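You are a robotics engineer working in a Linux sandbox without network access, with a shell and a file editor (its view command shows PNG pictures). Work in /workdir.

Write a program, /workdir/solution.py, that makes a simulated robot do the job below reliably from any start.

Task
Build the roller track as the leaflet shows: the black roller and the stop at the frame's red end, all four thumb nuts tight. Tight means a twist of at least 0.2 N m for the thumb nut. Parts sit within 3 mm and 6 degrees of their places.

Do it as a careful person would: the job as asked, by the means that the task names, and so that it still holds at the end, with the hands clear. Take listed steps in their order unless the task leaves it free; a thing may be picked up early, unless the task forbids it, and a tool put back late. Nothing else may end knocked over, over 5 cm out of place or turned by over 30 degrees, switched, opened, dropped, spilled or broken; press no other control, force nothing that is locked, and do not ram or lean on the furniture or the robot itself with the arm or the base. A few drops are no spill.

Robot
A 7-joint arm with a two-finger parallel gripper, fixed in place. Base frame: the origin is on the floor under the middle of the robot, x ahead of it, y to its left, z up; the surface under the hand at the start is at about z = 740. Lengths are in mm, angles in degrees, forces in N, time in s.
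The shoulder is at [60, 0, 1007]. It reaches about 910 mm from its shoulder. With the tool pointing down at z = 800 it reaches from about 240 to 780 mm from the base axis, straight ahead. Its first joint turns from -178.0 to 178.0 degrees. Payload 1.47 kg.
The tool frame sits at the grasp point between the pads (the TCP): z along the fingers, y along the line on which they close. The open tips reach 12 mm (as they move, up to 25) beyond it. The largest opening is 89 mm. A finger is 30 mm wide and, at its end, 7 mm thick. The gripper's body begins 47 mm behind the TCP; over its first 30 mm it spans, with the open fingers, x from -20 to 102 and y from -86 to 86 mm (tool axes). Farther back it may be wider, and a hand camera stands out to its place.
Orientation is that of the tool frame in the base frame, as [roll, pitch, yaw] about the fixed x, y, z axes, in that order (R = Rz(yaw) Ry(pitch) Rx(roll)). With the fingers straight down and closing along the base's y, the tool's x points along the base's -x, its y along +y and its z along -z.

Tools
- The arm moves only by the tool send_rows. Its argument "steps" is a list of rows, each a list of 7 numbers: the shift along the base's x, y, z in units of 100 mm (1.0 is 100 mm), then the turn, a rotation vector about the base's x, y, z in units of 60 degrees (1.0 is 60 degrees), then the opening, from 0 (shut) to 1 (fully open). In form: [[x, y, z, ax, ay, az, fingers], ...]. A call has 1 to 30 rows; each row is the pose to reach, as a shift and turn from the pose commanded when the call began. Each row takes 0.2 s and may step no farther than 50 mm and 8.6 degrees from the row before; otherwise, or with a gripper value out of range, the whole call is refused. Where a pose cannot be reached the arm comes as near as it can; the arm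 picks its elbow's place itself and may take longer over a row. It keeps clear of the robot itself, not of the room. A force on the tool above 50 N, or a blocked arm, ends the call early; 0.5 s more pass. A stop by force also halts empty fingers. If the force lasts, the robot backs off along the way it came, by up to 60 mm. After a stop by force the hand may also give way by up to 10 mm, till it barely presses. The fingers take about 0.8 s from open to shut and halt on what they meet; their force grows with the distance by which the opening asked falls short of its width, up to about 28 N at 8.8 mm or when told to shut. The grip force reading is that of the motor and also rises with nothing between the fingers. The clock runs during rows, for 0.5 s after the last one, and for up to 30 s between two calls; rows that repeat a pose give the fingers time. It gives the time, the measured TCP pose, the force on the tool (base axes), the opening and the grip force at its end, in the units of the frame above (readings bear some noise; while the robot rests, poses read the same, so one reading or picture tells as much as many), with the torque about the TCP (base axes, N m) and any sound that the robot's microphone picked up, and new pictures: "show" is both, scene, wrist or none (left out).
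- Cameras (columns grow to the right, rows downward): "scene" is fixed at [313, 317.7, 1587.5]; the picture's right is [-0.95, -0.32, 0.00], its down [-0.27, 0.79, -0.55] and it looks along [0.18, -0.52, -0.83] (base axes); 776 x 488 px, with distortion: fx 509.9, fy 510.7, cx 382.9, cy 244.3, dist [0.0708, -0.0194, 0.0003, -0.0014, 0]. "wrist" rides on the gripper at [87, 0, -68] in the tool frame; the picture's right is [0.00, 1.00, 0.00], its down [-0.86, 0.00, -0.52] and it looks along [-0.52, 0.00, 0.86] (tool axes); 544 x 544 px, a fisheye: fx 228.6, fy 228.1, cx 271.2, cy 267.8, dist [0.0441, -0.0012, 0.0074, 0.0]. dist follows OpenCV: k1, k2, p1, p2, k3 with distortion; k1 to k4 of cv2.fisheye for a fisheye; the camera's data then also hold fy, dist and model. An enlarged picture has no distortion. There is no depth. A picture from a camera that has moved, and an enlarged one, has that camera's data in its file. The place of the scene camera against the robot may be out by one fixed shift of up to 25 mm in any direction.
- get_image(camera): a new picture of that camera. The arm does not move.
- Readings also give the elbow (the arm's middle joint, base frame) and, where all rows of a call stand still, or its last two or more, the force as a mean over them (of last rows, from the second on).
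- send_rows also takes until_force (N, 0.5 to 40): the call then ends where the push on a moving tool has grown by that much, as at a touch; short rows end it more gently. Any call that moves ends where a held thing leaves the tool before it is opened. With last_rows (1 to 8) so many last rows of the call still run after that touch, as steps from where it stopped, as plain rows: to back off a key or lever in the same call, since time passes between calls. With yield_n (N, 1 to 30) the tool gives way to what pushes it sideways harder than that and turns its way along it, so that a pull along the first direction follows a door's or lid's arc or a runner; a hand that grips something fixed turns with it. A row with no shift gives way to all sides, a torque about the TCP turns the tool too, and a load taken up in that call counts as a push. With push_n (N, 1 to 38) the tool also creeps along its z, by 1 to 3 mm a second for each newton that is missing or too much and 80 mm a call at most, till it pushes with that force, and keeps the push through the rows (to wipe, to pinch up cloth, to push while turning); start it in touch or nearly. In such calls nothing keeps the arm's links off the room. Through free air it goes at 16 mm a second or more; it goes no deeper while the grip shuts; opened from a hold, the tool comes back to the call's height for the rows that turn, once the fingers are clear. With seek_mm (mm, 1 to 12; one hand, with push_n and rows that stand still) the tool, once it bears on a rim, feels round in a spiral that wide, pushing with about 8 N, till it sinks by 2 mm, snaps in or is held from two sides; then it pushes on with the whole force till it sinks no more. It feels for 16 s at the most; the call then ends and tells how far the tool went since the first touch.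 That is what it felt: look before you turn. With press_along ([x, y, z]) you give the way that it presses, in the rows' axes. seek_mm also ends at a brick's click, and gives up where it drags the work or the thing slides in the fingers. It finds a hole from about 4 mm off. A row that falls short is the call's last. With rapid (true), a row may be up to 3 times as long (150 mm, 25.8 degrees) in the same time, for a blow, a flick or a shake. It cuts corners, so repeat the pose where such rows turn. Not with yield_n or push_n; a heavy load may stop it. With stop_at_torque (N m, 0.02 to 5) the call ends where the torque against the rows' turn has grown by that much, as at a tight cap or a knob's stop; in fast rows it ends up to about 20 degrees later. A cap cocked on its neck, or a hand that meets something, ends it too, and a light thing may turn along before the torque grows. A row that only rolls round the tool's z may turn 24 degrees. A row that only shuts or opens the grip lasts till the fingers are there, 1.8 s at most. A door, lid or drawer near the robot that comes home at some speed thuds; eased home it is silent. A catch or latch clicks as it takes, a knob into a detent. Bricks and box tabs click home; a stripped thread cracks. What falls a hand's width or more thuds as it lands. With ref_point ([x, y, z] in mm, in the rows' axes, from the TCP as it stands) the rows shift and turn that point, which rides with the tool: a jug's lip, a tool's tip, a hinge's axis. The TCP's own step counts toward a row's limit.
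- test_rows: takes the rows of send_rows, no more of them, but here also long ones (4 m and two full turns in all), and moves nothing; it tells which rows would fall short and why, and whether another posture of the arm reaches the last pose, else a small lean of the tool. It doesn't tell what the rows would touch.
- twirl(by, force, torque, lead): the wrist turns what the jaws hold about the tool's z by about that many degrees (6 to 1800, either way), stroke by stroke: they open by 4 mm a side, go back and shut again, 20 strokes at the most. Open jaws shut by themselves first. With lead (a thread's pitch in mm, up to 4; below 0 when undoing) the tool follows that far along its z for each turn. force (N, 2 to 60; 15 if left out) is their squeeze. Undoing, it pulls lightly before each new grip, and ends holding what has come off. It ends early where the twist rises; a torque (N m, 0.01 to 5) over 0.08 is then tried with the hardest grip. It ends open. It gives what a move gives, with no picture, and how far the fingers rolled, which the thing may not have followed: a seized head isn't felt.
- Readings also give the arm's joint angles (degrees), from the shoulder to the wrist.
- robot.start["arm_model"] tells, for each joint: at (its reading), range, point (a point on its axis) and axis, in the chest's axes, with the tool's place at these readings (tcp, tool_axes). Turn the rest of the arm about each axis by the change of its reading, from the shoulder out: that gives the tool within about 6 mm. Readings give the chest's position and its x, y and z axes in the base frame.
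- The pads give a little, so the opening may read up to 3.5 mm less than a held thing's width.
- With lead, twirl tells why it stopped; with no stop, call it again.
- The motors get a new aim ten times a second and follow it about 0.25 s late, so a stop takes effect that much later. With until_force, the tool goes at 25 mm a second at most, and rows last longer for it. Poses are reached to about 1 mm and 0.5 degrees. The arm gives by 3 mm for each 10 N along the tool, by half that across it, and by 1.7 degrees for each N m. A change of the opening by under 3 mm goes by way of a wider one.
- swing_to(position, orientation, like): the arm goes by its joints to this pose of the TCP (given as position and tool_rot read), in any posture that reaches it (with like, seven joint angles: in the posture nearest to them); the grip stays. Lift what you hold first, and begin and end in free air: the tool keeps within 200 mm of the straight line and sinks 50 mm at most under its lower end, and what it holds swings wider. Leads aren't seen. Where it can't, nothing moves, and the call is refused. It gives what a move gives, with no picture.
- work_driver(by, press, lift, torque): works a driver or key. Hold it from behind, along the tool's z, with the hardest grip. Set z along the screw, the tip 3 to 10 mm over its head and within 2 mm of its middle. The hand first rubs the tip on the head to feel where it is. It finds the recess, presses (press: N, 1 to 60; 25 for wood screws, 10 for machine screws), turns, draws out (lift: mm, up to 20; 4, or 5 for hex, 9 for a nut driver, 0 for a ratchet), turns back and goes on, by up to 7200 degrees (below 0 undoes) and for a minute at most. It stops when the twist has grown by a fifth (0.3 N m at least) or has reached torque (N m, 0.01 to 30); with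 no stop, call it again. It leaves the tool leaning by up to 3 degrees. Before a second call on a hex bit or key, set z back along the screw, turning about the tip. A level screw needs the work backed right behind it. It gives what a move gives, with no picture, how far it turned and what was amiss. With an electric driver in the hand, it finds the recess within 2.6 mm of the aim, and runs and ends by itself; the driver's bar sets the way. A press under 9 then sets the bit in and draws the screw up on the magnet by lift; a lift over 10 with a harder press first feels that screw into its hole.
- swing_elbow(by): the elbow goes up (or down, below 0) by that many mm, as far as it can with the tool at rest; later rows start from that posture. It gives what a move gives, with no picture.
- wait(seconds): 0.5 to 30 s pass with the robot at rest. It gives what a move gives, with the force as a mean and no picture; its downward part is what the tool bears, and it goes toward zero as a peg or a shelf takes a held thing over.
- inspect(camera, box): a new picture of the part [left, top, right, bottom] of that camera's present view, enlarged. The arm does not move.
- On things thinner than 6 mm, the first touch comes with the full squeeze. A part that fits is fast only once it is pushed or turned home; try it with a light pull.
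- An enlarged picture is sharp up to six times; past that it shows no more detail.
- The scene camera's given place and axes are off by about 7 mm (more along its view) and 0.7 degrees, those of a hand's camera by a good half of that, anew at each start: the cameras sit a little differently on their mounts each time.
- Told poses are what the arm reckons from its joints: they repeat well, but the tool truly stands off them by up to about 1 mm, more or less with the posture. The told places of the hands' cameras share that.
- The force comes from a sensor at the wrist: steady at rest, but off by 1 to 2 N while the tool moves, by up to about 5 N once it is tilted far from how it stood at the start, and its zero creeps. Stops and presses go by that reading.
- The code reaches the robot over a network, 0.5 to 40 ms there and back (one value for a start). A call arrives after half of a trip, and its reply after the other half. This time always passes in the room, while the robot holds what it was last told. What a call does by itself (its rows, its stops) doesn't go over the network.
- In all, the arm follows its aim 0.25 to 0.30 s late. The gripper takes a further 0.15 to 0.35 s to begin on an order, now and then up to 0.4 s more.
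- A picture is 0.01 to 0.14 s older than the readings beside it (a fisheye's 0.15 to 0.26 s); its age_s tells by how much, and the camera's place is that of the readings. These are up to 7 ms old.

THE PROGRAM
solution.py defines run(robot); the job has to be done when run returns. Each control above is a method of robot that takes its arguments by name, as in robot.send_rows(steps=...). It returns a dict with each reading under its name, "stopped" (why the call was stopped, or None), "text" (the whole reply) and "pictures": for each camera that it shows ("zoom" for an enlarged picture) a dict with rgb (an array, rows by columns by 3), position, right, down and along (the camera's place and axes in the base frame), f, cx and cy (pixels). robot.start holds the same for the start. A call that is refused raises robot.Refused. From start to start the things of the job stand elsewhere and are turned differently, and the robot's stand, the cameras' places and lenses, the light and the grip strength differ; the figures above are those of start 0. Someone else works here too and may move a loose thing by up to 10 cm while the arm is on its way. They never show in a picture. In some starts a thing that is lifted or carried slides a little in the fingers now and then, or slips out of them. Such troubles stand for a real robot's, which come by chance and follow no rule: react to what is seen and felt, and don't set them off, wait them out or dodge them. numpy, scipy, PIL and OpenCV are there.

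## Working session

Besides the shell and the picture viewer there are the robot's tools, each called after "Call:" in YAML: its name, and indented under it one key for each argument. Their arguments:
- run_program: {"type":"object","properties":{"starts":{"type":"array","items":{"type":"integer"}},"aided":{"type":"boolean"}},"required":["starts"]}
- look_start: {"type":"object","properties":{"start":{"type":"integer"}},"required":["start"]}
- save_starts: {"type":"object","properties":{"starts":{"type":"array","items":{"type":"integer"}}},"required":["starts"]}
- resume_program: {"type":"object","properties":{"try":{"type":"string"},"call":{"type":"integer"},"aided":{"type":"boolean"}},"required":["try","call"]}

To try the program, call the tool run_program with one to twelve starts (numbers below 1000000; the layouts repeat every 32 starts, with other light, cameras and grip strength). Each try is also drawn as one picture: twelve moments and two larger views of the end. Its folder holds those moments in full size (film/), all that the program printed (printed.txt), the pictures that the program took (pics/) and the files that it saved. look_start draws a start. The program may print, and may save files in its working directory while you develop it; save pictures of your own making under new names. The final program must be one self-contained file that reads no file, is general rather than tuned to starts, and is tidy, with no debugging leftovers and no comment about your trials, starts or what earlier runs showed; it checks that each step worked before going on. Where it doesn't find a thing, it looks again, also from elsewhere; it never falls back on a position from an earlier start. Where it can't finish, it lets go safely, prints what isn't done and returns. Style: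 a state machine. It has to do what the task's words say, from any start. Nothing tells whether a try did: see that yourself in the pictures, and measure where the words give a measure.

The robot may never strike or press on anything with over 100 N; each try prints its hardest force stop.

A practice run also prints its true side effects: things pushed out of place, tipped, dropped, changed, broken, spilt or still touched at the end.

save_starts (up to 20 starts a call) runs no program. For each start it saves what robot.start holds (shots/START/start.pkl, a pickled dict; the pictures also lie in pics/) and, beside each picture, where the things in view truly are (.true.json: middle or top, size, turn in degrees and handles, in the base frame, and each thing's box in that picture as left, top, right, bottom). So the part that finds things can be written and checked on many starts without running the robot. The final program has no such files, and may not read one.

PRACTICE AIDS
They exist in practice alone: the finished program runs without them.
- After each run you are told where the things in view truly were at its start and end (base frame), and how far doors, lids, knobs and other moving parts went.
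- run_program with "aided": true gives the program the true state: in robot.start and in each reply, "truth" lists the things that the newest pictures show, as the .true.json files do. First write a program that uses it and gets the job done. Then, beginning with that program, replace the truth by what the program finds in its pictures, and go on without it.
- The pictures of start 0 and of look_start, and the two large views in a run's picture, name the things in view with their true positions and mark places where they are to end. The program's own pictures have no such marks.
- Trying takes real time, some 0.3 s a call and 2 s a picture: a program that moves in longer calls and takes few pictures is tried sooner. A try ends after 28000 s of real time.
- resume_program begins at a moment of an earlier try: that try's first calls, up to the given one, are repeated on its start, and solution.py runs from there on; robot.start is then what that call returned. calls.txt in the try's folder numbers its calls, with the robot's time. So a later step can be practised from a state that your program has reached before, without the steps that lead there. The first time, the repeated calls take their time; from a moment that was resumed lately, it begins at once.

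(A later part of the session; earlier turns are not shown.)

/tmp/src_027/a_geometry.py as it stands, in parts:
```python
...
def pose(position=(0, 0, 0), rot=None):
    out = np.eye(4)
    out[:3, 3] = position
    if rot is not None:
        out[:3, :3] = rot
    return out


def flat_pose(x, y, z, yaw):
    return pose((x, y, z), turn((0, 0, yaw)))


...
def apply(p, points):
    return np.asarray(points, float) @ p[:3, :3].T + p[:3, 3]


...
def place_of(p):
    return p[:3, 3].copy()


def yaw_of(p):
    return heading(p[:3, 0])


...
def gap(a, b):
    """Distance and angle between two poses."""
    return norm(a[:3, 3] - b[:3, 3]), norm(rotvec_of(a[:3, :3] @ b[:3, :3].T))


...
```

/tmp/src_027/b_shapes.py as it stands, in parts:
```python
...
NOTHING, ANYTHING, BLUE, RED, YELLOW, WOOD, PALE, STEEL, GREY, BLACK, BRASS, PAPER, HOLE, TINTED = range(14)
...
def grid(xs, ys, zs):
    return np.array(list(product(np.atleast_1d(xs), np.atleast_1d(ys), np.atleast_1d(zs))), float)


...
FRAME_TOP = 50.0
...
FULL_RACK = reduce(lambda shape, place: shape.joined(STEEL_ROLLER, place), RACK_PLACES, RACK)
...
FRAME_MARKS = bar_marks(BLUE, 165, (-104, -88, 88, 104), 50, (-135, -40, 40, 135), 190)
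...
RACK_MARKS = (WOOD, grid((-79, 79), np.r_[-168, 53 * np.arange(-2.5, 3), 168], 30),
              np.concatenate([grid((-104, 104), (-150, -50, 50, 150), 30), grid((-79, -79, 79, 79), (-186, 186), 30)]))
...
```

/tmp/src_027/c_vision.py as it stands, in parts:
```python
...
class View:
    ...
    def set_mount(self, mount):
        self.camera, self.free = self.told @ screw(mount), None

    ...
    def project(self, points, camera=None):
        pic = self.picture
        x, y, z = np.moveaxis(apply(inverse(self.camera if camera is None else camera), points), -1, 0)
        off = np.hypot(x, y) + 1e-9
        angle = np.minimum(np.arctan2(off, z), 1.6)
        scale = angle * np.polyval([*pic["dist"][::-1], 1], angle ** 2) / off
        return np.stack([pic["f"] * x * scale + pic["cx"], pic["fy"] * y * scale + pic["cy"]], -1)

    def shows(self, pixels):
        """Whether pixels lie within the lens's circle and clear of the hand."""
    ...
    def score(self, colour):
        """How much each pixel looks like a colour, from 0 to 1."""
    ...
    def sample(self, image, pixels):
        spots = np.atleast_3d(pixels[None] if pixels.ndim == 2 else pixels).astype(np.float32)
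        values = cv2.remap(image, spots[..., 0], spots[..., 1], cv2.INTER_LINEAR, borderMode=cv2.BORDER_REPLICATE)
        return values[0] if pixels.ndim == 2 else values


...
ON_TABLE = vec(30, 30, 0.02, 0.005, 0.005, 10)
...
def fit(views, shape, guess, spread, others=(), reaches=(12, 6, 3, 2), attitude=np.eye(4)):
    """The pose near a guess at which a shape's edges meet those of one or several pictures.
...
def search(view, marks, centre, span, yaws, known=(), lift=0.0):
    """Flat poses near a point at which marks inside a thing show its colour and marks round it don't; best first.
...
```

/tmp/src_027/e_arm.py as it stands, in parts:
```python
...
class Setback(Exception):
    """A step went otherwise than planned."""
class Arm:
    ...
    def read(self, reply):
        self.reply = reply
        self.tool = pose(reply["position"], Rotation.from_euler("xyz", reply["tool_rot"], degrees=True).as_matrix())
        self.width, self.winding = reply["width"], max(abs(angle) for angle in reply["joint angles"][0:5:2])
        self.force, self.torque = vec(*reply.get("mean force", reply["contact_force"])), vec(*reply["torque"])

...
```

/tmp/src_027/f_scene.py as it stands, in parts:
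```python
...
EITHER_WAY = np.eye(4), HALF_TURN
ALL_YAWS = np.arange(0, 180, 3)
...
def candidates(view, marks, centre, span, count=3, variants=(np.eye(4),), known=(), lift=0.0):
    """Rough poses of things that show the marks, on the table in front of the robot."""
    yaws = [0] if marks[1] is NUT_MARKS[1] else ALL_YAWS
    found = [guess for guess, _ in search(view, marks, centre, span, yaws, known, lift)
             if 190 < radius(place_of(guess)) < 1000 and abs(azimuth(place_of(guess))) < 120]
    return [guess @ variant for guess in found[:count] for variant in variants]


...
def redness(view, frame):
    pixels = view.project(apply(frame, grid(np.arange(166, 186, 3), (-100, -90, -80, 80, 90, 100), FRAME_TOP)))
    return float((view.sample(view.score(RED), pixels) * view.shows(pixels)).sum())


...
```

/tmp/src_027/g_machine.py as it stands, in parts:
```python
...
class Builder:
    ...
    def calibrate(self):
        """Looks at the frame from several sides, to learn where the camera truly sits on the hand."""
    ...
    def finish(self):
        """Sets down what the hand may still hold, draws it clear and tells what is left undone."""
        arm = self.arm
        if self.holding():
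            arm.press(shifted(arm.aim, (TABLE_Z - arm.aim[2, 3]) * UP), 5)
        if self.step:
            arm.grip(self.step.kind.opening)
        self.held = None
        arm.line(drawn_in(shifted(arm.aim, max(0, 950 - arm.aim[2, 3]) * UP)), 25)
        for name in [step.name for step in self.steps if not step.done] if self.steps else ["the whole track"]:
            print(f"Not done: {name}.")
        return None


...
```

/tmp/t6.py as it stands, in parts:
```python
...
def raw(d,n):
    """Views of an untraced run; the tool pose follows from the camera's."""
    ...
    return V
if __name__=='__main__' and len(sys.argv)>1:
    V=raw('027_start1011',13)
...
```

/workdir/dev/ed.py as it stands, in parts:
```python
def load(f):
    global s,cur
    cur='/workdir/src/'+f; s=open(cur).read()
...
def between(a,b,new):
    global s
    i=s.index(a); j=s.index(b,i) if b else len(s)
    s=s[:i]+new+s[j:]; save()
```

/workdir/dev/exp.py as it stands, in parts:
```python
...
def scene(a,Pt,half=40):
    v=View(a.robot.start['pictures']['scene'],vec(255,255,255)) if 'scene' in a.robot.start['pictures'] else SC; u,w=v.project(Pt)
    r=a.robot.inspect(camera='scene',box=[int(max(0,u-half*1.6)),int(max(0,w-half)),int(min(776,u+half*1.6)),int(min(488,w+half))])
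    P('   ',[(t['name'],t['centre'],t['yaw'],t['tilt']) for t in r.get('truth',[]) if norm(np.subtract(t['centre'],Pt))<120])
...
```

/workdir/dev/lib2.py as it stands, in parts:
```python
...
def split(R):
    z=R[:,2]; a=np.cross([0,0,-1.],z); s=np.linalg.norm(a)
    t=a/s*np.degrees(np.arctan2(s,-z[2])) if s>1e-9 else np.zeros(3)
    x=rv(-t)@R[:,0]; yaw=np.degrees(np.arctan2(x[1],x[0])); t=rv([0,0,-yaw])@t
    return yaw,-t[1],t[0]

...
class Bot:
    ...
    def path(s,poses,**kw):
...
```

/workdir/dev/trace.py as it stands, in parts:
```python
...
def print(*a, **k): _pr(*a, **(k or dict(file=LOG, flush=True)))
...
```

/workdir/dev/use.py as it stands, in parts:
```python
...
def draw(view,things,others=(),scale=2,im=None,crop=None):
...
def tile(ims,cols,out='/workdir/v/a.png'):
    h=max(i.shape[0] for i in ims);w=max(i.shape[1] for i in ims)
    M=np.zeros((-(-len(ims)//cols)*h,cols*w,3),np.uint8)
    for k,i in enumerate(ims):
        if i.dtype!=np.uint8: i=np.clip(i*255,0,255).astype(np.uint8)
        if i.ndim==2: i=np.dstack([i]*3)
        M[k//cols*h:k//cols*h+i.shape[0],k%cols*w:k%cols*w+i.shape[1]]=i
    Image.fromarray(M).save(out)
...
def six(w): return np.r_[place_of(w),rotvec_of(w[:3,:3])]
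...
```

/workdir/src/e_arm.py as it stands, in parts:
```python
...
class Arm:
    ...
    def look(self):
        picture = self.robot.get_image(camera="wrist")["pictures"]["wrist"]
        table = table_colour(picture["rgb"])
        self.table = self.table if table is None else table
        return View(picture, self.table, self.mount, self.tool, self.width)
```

View /workdir/v/a.png

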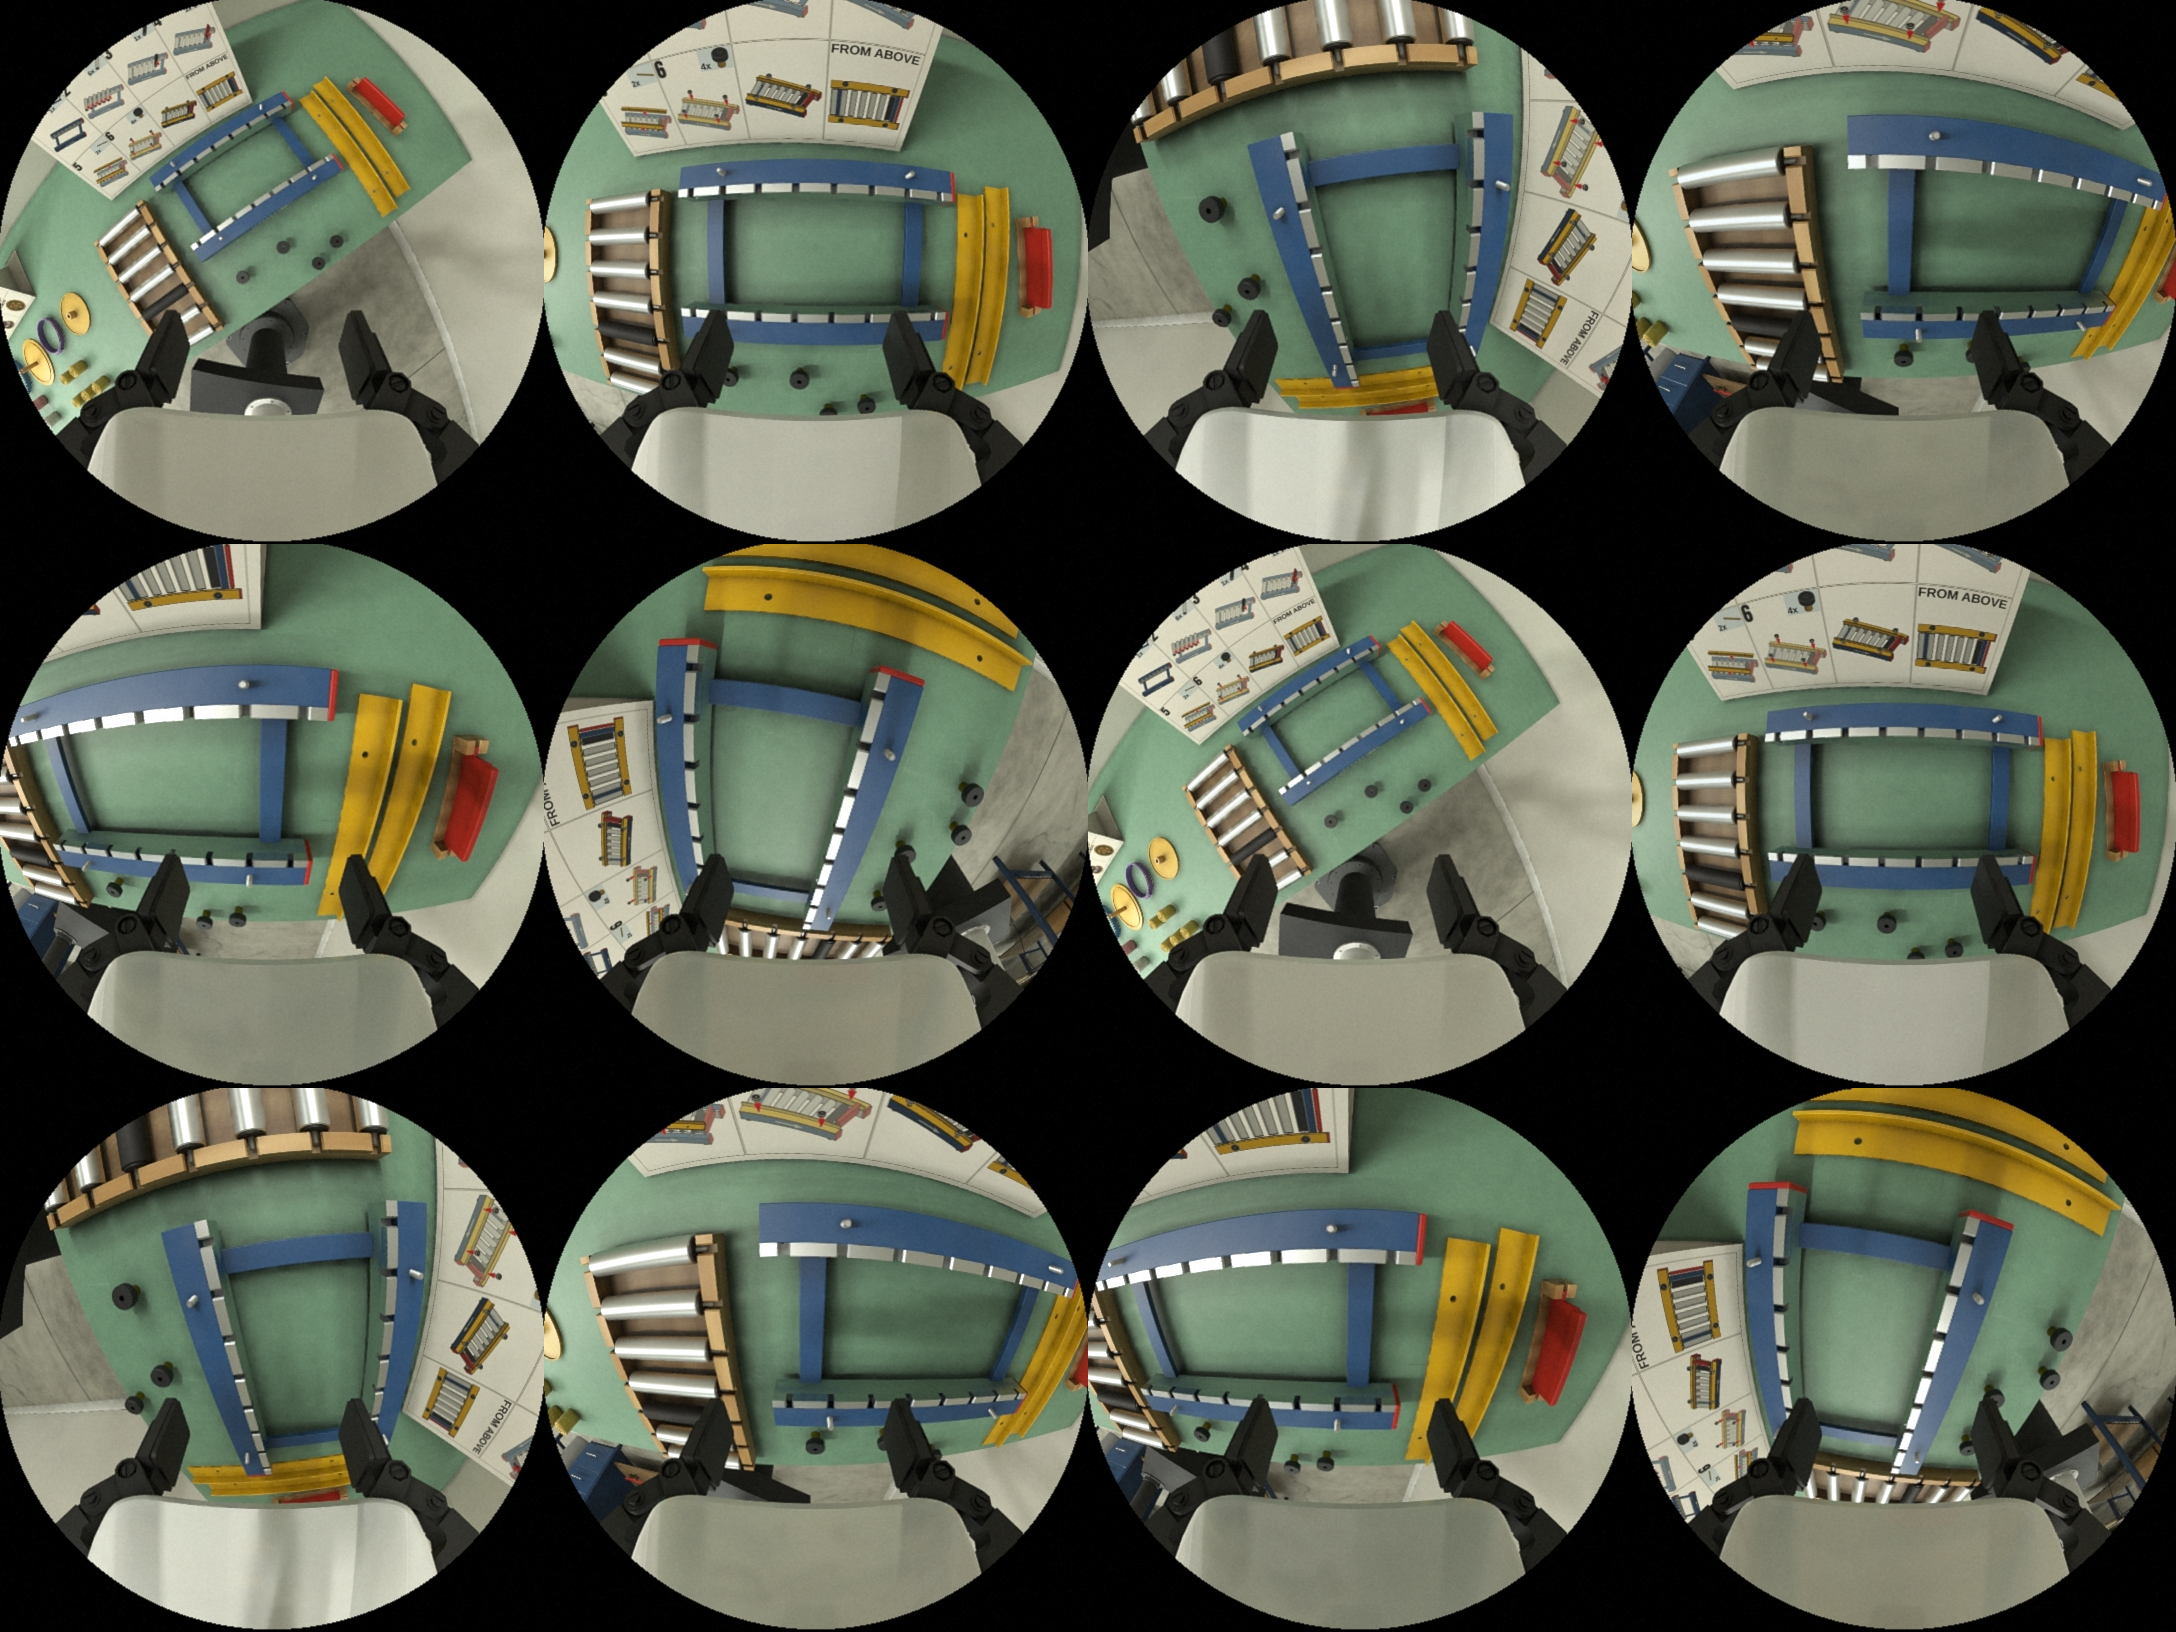

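```bash
cd /workdir; cat > /tmp/e5.py <<'EOF'
exec(open('/workdir/dev/ed.py').read())
load('f_scene.py')
between('def redness(view, frame):','class Scene:','''def redness(views, frame):
    """How much red the pictures show at the end of the frame to which its x points."""
    points = apply(frame, grid(np.arange(166, 186, 3), (-100, -90, -80, 80, 90, 100), FRAME_TOP))
    return sum(view.sample(view.score(RED), view.project(points)) @ view.shows(view.project(points)) for view in views)


''')
load('g_machine.py')
between('''        guesses = candidates(views[0], FRAME_MARKS''','''        arm.mount, self.scene.frame''','''        guesses = candidates(views[0], FRAME_MARKS, place_of(frame), 130, 1, [pose((x, 0, 0)) for x in (0, -25, 25)])
        if not guesses:
            raise Setback("the frame is not to be seen")
        found = max((calibrate(views, guess)[1] for guess in guesses), key=lambda found: found.support)
        plain, red = sorted((found.where @ way for way in EITHER_WAY), key=lambda where: redness(views, where))
        mount, found = calibrate(views, red)
        if found.share < 0.6:
            raise Setback("the views of the frame don't agree")
        if redness(views, red) < 2 * redness(views, plain) + 4:
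            raise Setback("the frame's red end can't be told from the other")
''')
EOF
python3 /tmp/e5.py
cat > /tmp/t7.py <<'EOF'
exec(open('/tmp/t6.py').read().split("if __name__")[0])
runs=sorted(os.path.basename(d) for d in glob.glob('/workdir/runs/02[3457]_start*'))
for r in runs[int(sys.argv[1])::2]:
    V=raw(r,10); z=[v.tool[2,3] for v in V]; a=next(k for k,h in enumerate(z) if h<1000); views=V[a:a+5]
    t0=time.time()
    fr=search(V[a-1],FRAME_MARKS,place_of(views[0].tool),200,ALL_YAWS)[0][0]
    guesses = candidates(views[0], FRAME_MARKS, place_of(fr), 130, 1, [pose((x, 0, 0)) for x in (0, -25, 25)])
    fs=[calibrate(views, guess)[1] for guess in guesses]
    found = max(fs, key=lambda found: found.support)
    plain, red = sorted((found.where @ way for way in EITHER_WAY), key=lambda where: redness(views, where))
    mount, f2 = calibrate(views, red)
    print(r,'off %.0f'%gap(guesses[0],found.where)[0],np.round([f.share for f in fs],2),'-> %.2f'%f2.share,'yaw %.0f'%yaw_of(f2.where),'red %.1f plain %.1f'%(redness(views,red),redness(views,plain)),'%.1fs'%(time.time()-t0),flush=True)
EOF
(timeout 280 python3 /tmp/t7.py 0 > /tmp/t7_0.txt 2>&1 &) ; timeout 280 python3 /tmp/t7.py 1 > /tmp/t7_1.txt 2>&1; sleep 4; sort /tmp/t7_0.txt /tmp/t7_1.txt
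```

```text
       ~~~~~~~~~~~~~~~~~~~~~~~~~~~~~~~~~~~~~~~~~~~~~~~~~~~~~~~~~~~~~~~^^^
    fr=search(V[a-1],FRAME_MARKS,place_of(views[0].tool),200,ALL_YAWS)[0][0]
  File "/tmp/t7.py", line 6, in <module>
024_start27 off 3 [0.8 0.8 0.8] -> 0.89 yaw -48 red 23.6 plain 0.0 1.7s
024_start30 off 2 [0.79 0.79 0.79] -> 0.87 yaw -93 red 20.7 plain 0.0 1.6s
024_start33 off 5 [0.82 0.82 0.82] -> 0.91 yaw -92 red 18.6 plain 0.0 1.6s
024_start37 off 5 [0.84 0.84 0.84] -> 0.91 yaw -90 red 21.9 plain 0.0 1.6s
024_start39 off 29 [0.89 0.49 0.89] -> 0.89 yaw 78 red 15.4 plain 0.0 1.7s
024_start48 off 2 [0.82 0.82 0.82] -> 0.91 yaw -97 red 21.6 plain 0.0 1.7s
025_start38 off 1 [0.86 0.86 0.86] -> 0.94 yaw -42 red 18.7 plain 0.0 1.6s
025_start44 off 2 [0.82 0.82 0.82] -> 0.90 yaw -89 red 21.7 plain 0.0 1.6s
025_start52 off 9 [0.84 0.84 0.84] -> 0.93 yaw -39 red 19.2 plain 0.0 1.6s
025_start57 off 2 [0.83 0.83 0.83] -> 0.91 yaw -47 red 21.7 plain 0.0 1.7s
025_start59 off 5 [0.82 0.82 0.82] -> 0.90 yaw -48 red 18.9 plain 0.0 1.7s
025_start65 off 12 [0.85 0.85 0.85] -> 0.92 yaw -92 red 21.2 plain 0.0 1.7s
027_start1000 off 3 [0.82 0.82 0.82] -> 0.90 yaw -87 red 22.8 plain 0.0 1.7s
027_start1002 off 4 [0.91 0.91 0.91] -> 0.91 yaw 94 red 19.1 plain 0.0 1.7s
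027_start1004 off 2 [0.84 0.84 0.84] -> 0.92 yaw -89 red 21.1 plain 0.0 1.7s
027_start1006 off 1 [0.81 0.56 0.81] -> 0.89 yaw -93 red 22.7 plain 0.0 1.7s
027_start1008 off 5 [0.82 0.82 0.82] -> 0.90 yaw -97 red 23.2 plain 0.0 1.6s
027_start1010 off 10 [0.84 0.84 0.84] -> 0.92 yaw -84 red 22.7 plain 0.0 1.5s
IndexError: list index out of range
Traceback (most recent call last):
```

View /workdir/runs/027_start1004/film.png

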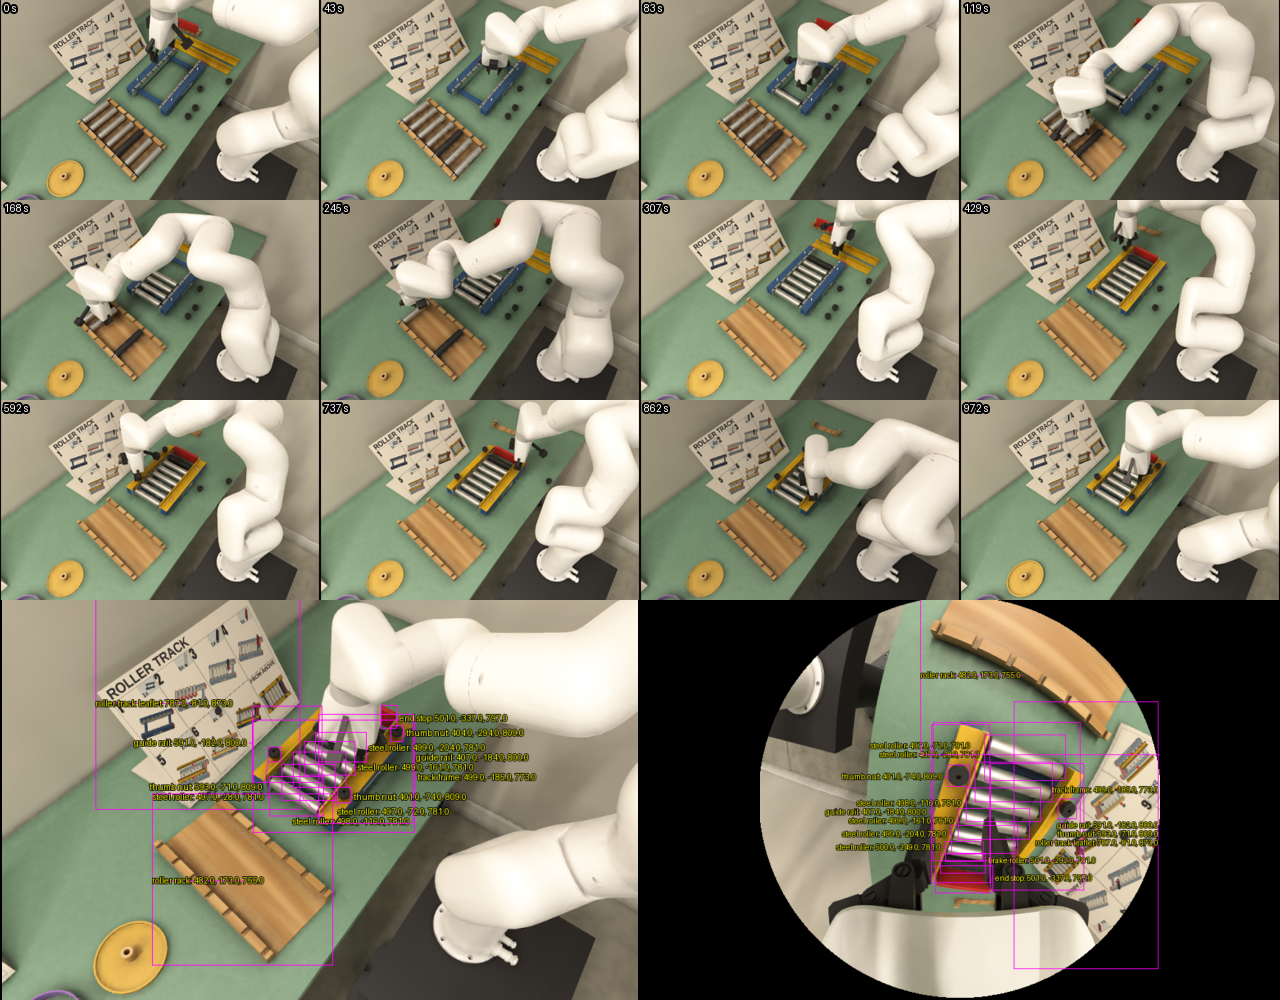

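View /workdir/runs/027_start1002/film.png

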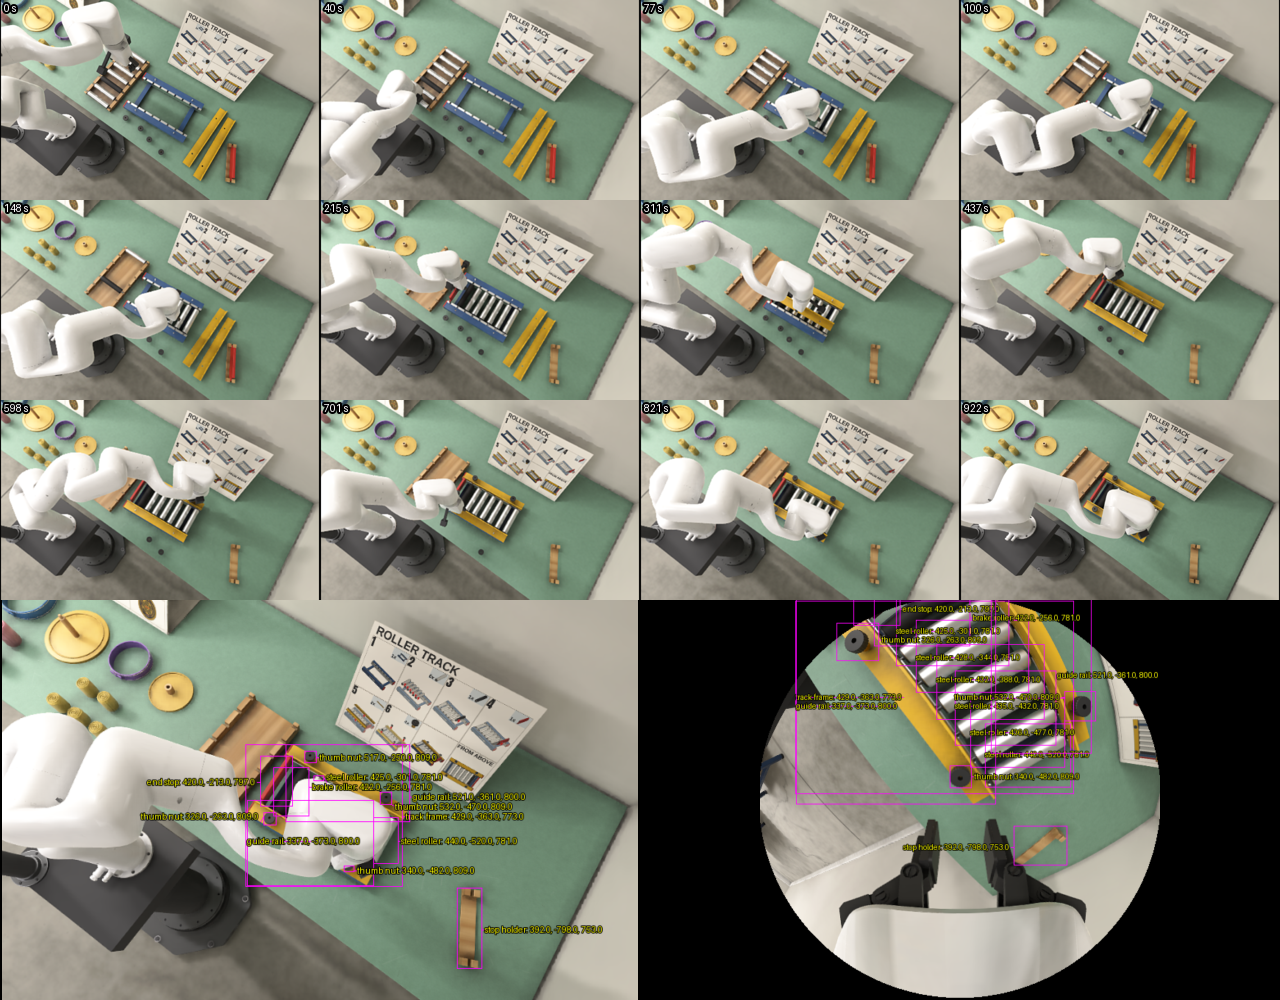

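```bash
cd /workdir; sed -i 's/max(0, 950 - arm.aim\[2, 3\])/max(0, 1060 - arm.aim[2, 3])/' src/g_machine.py; cat > /tmp/t8.py <<'EOF'
exec(open('/tmp/t6.py').read().split("if __name__")[0])
def strip(r,t0,t1,cols=5,scale=0.72):
    times=[float(l.split()[1]) for l in open(f'/workdir/runs/{r}/calls.txt') if 'get_image' in l]
    V=raw(r,999); ims=[]
    for k,(v,t) in enumerate(zip(V,times)):
        if t0<=t<=t1:
            im=cv2.resize(v.picture['rgb'],None,fx=scale,fy=scale,interpolation=cv2.INTER_AREA); cv2.putText(im,'%d t%.0f'%(k,t),(2,14),0,.5,(255,255,0)); ims.append(im)
    tile(ims,cols); print(len(V),len(times),len(ims))
if __name__=='__main__' and len(sys.argv)>3: strip(sys.argv[1],float(sys.argv[2]),float(sys.argv[3]))
EOF
python3 /tmp/t8.py 027_start1002 195 275
```

```text
70 70 13
```

View /workdir/v/a.png

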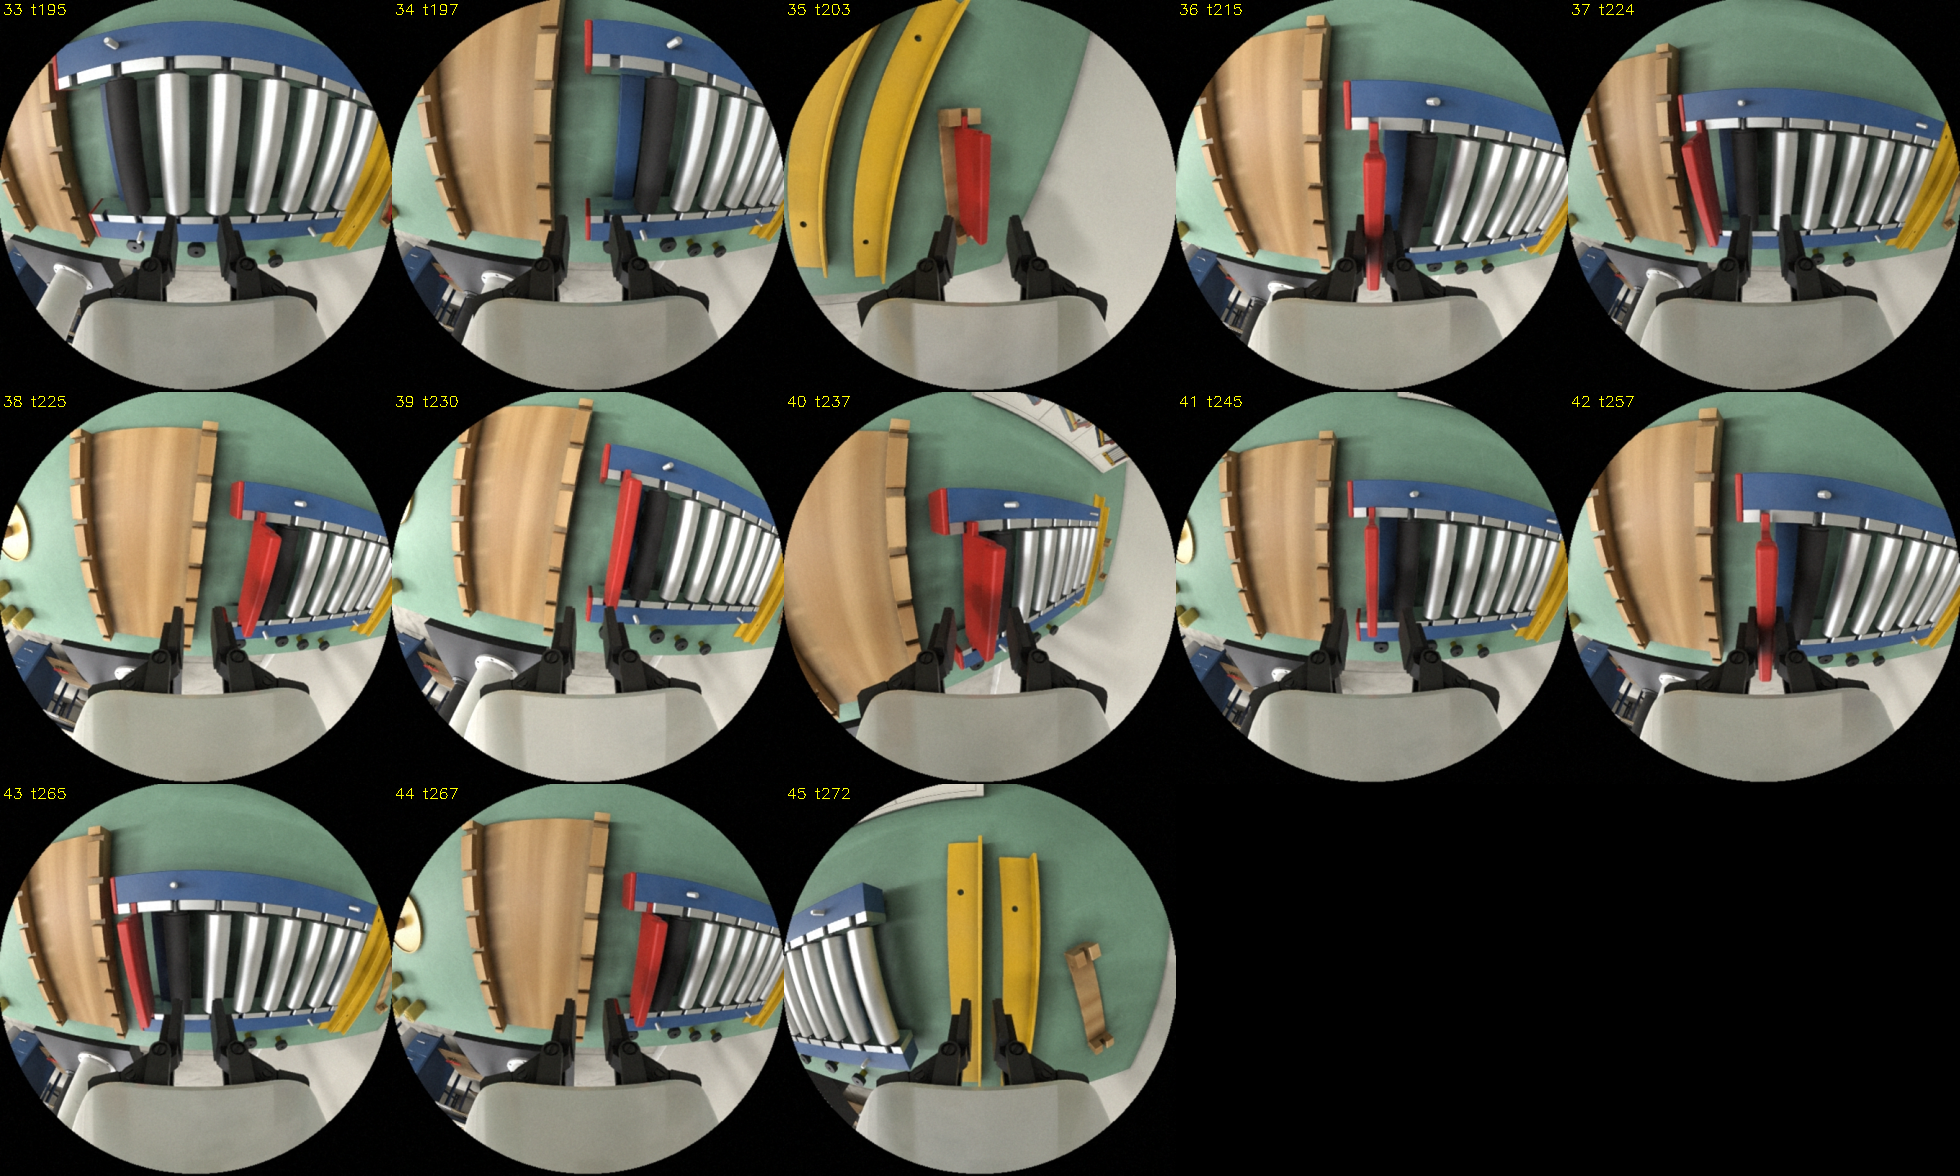

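```bash
cd /workdir; cat > /tmp/t9.py <<'EOF'
exec(open('/tmp/t8.py').read().split("if __name__=='__main__' and len(sys.argv)>3")[0])
ims=[]
for r,t0,t1 in (('027_start1004',22,62),('027_start1004',318,372),('027_start1001',285,330)):
    times=[float(l.split()[1]) for l in open(f'/workdir/runs/{r}/calls.txt') if 'get_image' in l]
    V=raw(r,999); row=[]
    for k,(v,t) in enumerate(zip(V,times)):
        if t0<=t<=t1:
            im=cv2.resize(v.picture['rgb'],None,fx=.6,fy=.6,interpolation=cv2.INTER_AREA); cv2.putText(im,'%s %d t%.0f'%(r[-4:],k,t),(2,14),0,.5,(255,255,0)); row.append(im)
    ims+=(row+[0*row[0]]*6)[:6]
tile(ims,6)
EOF
python3 /tmp/t9.py
```

```text
(no output)
```

View /workdir/v/a.png

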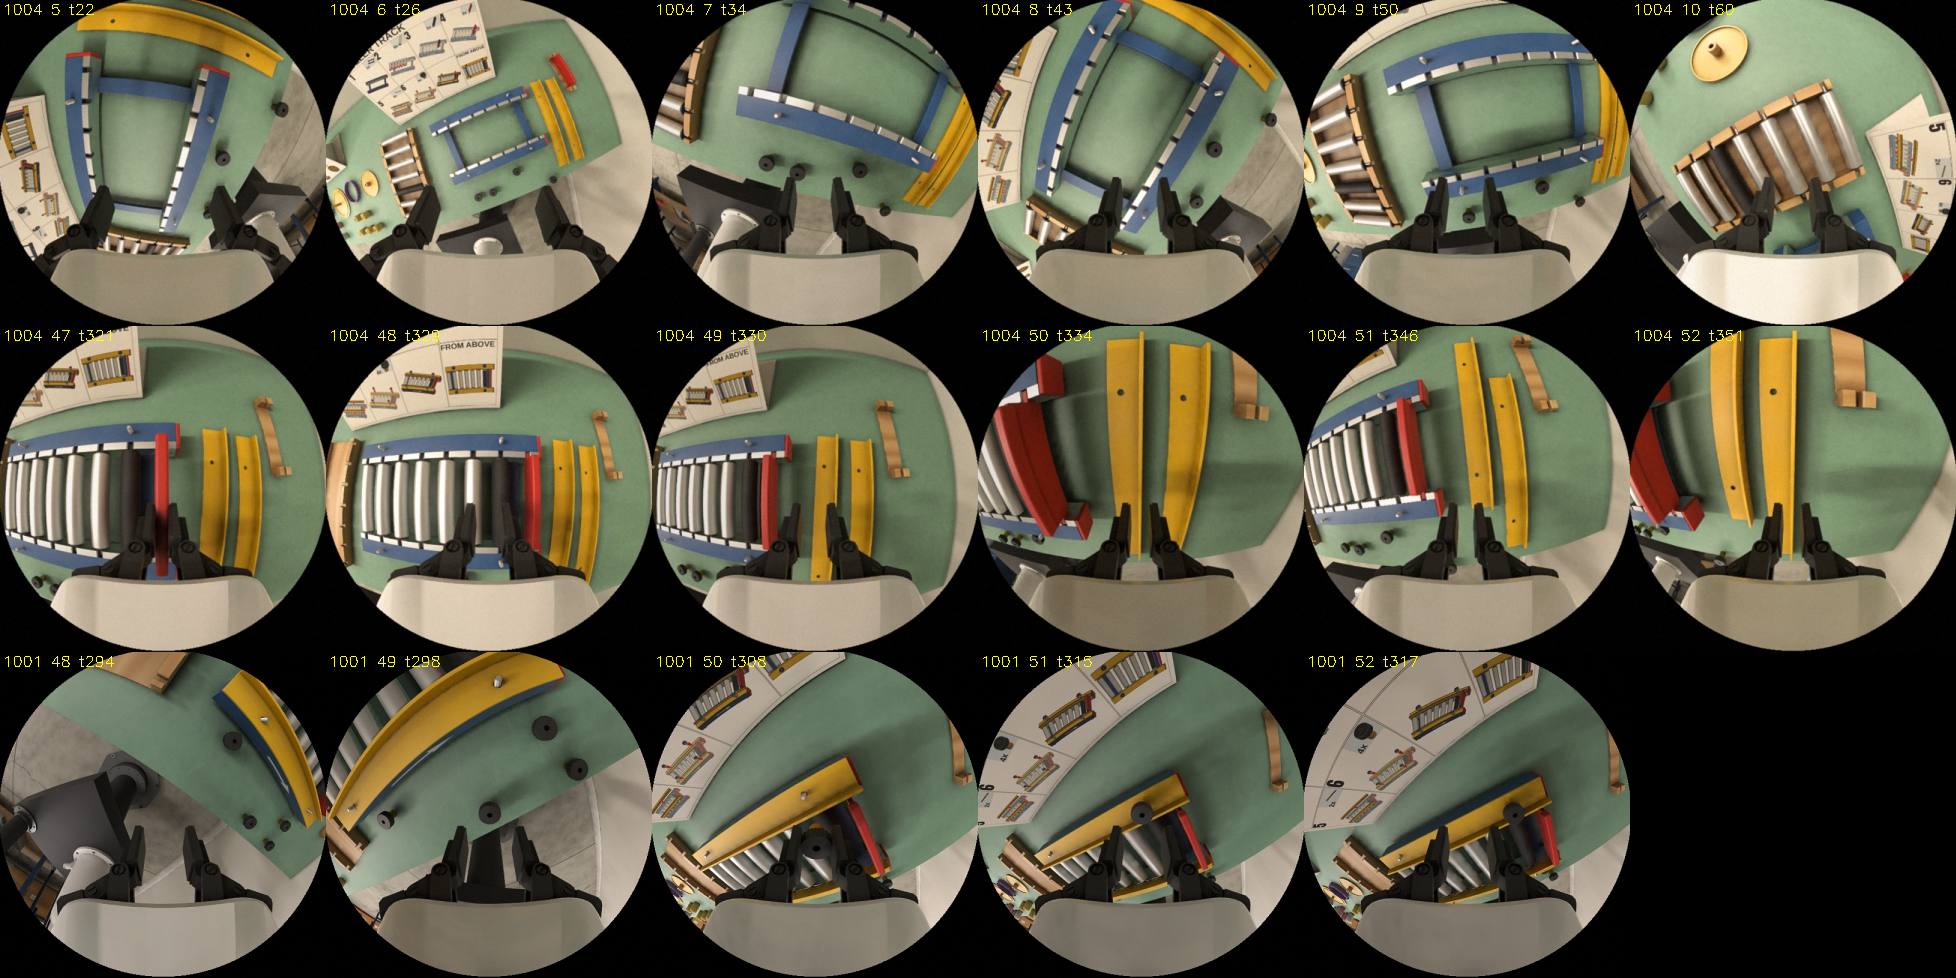

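```bash
cd /workdir; sed -i 's/fr=search(V\[a-1\],FRAME_MARKS,place_of(views\[0\].tool),200,ALL_YAWS)\[0\]\[0\]/fr=search(views[0],FRAME_MARKS,place_of(views[0].tool),200,ALL_YAWS)[0][0]/' /tmp/t7.py; (timeout 200 python3 /tmp/t7.py 1 > /tmp/t7_1.txt 2>&1 &); cat > /tmp/t10.py <<'EOF'
exec(open('/tmp/t6.py').read().split("if __name__")[0])
V=raw('027_start1004',12); views=V[1:6]
m,f=calibrate(views,flat_pose(499,-182,740,-89)); print(m,f.share)
for k in (6,7,8,9,10):
    v=V[k]; v.set_mount(m); c=place_of(f.where)
    print(k,[(six(w)[[0,1,5]],round(s,2)) for w,s in search(v,RACK_MARKS,c,520,ALL_YAWS)[:4]])
    for g in candidates(v,RACK_MARKS,c,520)+[flat_pose(481,173,740,84)]:
        r=fit(v,FULL_RACK,g,ON_TABLE,(),(20,12,6,3,2)); print('   ',six(g)[[0,1,5]],six(r.where)[[0,1,5]],'%.2f %.0f'%(r.share,r.support))
tile([draw(V[6],[(FULL_RACK,flat_pose(481,173,740,84))],scale=2)],1)
EOF
python3 /tmp/t10.py; sleep 25; cat /tmp/t7_1.txt
```

```text
[ 0.22  0.79 -2.45  0.25  0.29 -0.28] 0.9150515463917526
6 [(array([470.32, 157.34,  84.  ]), 0.63), (array([526.32, 153.34,  84.  ]), 0.57), (array([494.32, 153.34,  87.  ]), 0.52), (array([582.32, 149.34,  84.  ]), 0.49)]
    [470.32 157.34  84.  ] [427.74 178.67  83.65] 0.41 23
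    [526.32 153.34  84.  ] [585.95 161.15  83.78] 0.37 18
    [494.32 153.34  87.  ] [533.14 166.92  83.76] 0.40 29
    [481. 173.  84.] [480.63 172.71  83.74] 0.52 68
7 [(array([350.32, 165.34,  84.  ]), 0.27), (array([498.32, 133.34,  75.  ]), 0.27), (array([402.32, 157.34,  87.  ]), 0.26), (array([ 462.32, -570.66,   90.  ]), 0.26)]
    [350.32 165.34  84.  ] [357.79 186.26  83.58] 0.30 -6
    [498.32 133.34  75.  ] [480.88 172.32  83.51] 0.89 62
    [402.32 157.34  87.  ] [410.46 180.33  83.58] 0.37 6
    [481. 173.  84.] [480.88 172.32  83.51] 0.91 64
8 [(array([702.32, 137.34, 159.  ]), 0.39), (array([682.32,  85.34, 159.  ]), 0.33), (array([714.32, 161.34, 156.  ]), 0.32), (array([658.32,  33.34, 156.  ]), 0.31)]
    [702.32 137.34 159.  ] [700.02 135.15 157.78] 0.27 -13
    [682.32  85.34 159.  ] [683.48  90.09 159.99] 0.20 -40
    [714.32 161.34 156.  ] [710.34 162.92 158.12] 0.25 -16
    [481. 173.  84.] [480.01 172.05  83.96] 0.88 27
9 [(array([490.32, 157.34,  84.  ]), 0.57), (array([466.32, 157.34,  81.  ]), 0.55), (array([438.32, 141.34,  93.  ]), 0.49), (array([578.32, 149.34,  87.  ]), 0.48)]
    [490.32 157.34  84.  ] [480.38 173.01  83.62] 0.42 29
    [466.32 157.34  81.  ] [465.23 174.77  83.61] 0.25 -27
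    [438.32 141.34  93.  ] [465.24 174.77  83.61] 0.25 -27
    [481. 173.  84.] [480.38 173.    83.63] 0.42 29
10 [(array([478.32, 173.34,  84.  ]), 0.57), (array([514.32, 173.34,  84.  ]), 0.55), (array([498.32, 321.34,  84.  ]), 0.5), (array([658.32, 145.34,  78.  ]), 0.5)]
    [478.32 173.34  84.  ] [480.14 172.57  83.92] 0.74 169
    [514.32 173.34  84.  ] [532.75 166.96  83.92] 0.56 102
    [498.32 321.34  84.  ] [497.06 329.59  83.88] 0.46 64
    [481. 173.  84.] [480.14 172.57  83.92] 0.74 169
024_start27 off 3 [0.8 0.8 0.8] -> 0.89 yaw -48 red 23.6 plain 0.0 1.9s
024_start30 off 2 [0.79 0.79 0.79] -> 0.87 yaw -93 red 20.7 plain 0.0 1.9s
024_start33 off 5 [0.82 0.82 0.82] -> 0.91 yaw -92 red 18.6 plain 0.0 2.0s
024_start37 off 5 [0.84 0.84 0.84] -> 0.91 yaw -90 red 21.9 plain 0.0 1.9s
024_start39 off 29 [0.89 0.49 0.89] -> 0.89 yaw 78 red 15.4 plain 0.0 1.9s
024_start48 off 2 [0.82 0.82 0.82] -> 0.91 yaw -97 red 21.6 plain 0.0 1.8s
025_start38 off 1 [0.86 0.86 0.86] -> 0.94 yaw -42 red 18.7 plain 0.0 1.9s
025_start44 off 2 [0.82 0.82 0.82] -> 0.90 yaw -89 red 21.7 plain 0.0 1.8s
025_start52 off 9 [0.84 0.84 0.84] -> 0.93 yaw -39 red 19.2 plain 0.0 1.7s
025_start57 off 2 [0.83 0.83 0.83] -> 0.91 yaw -47 red 21.7 plain 0.0 1.8s
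025_start59 off 5 [0.82 0.82 0.82] -> 0.90 yaw -48 red 18.9 plain 0.0 1.8s
025_start65 off 12 [0.85 0.85 0.85] -> 0.92 yaw -92 red 21.2 plain 0.0 1.8s
027_start1000 off 3 [0.82 0.82 0.82] -> 0.90 yaw -87 red 22.8 plain 0.0 1.7s
027_start1002 off 4 [0.91 0.91 0.91] -> 0.91 yaw 94 red 19.1 plain 0.0 1.8s
```

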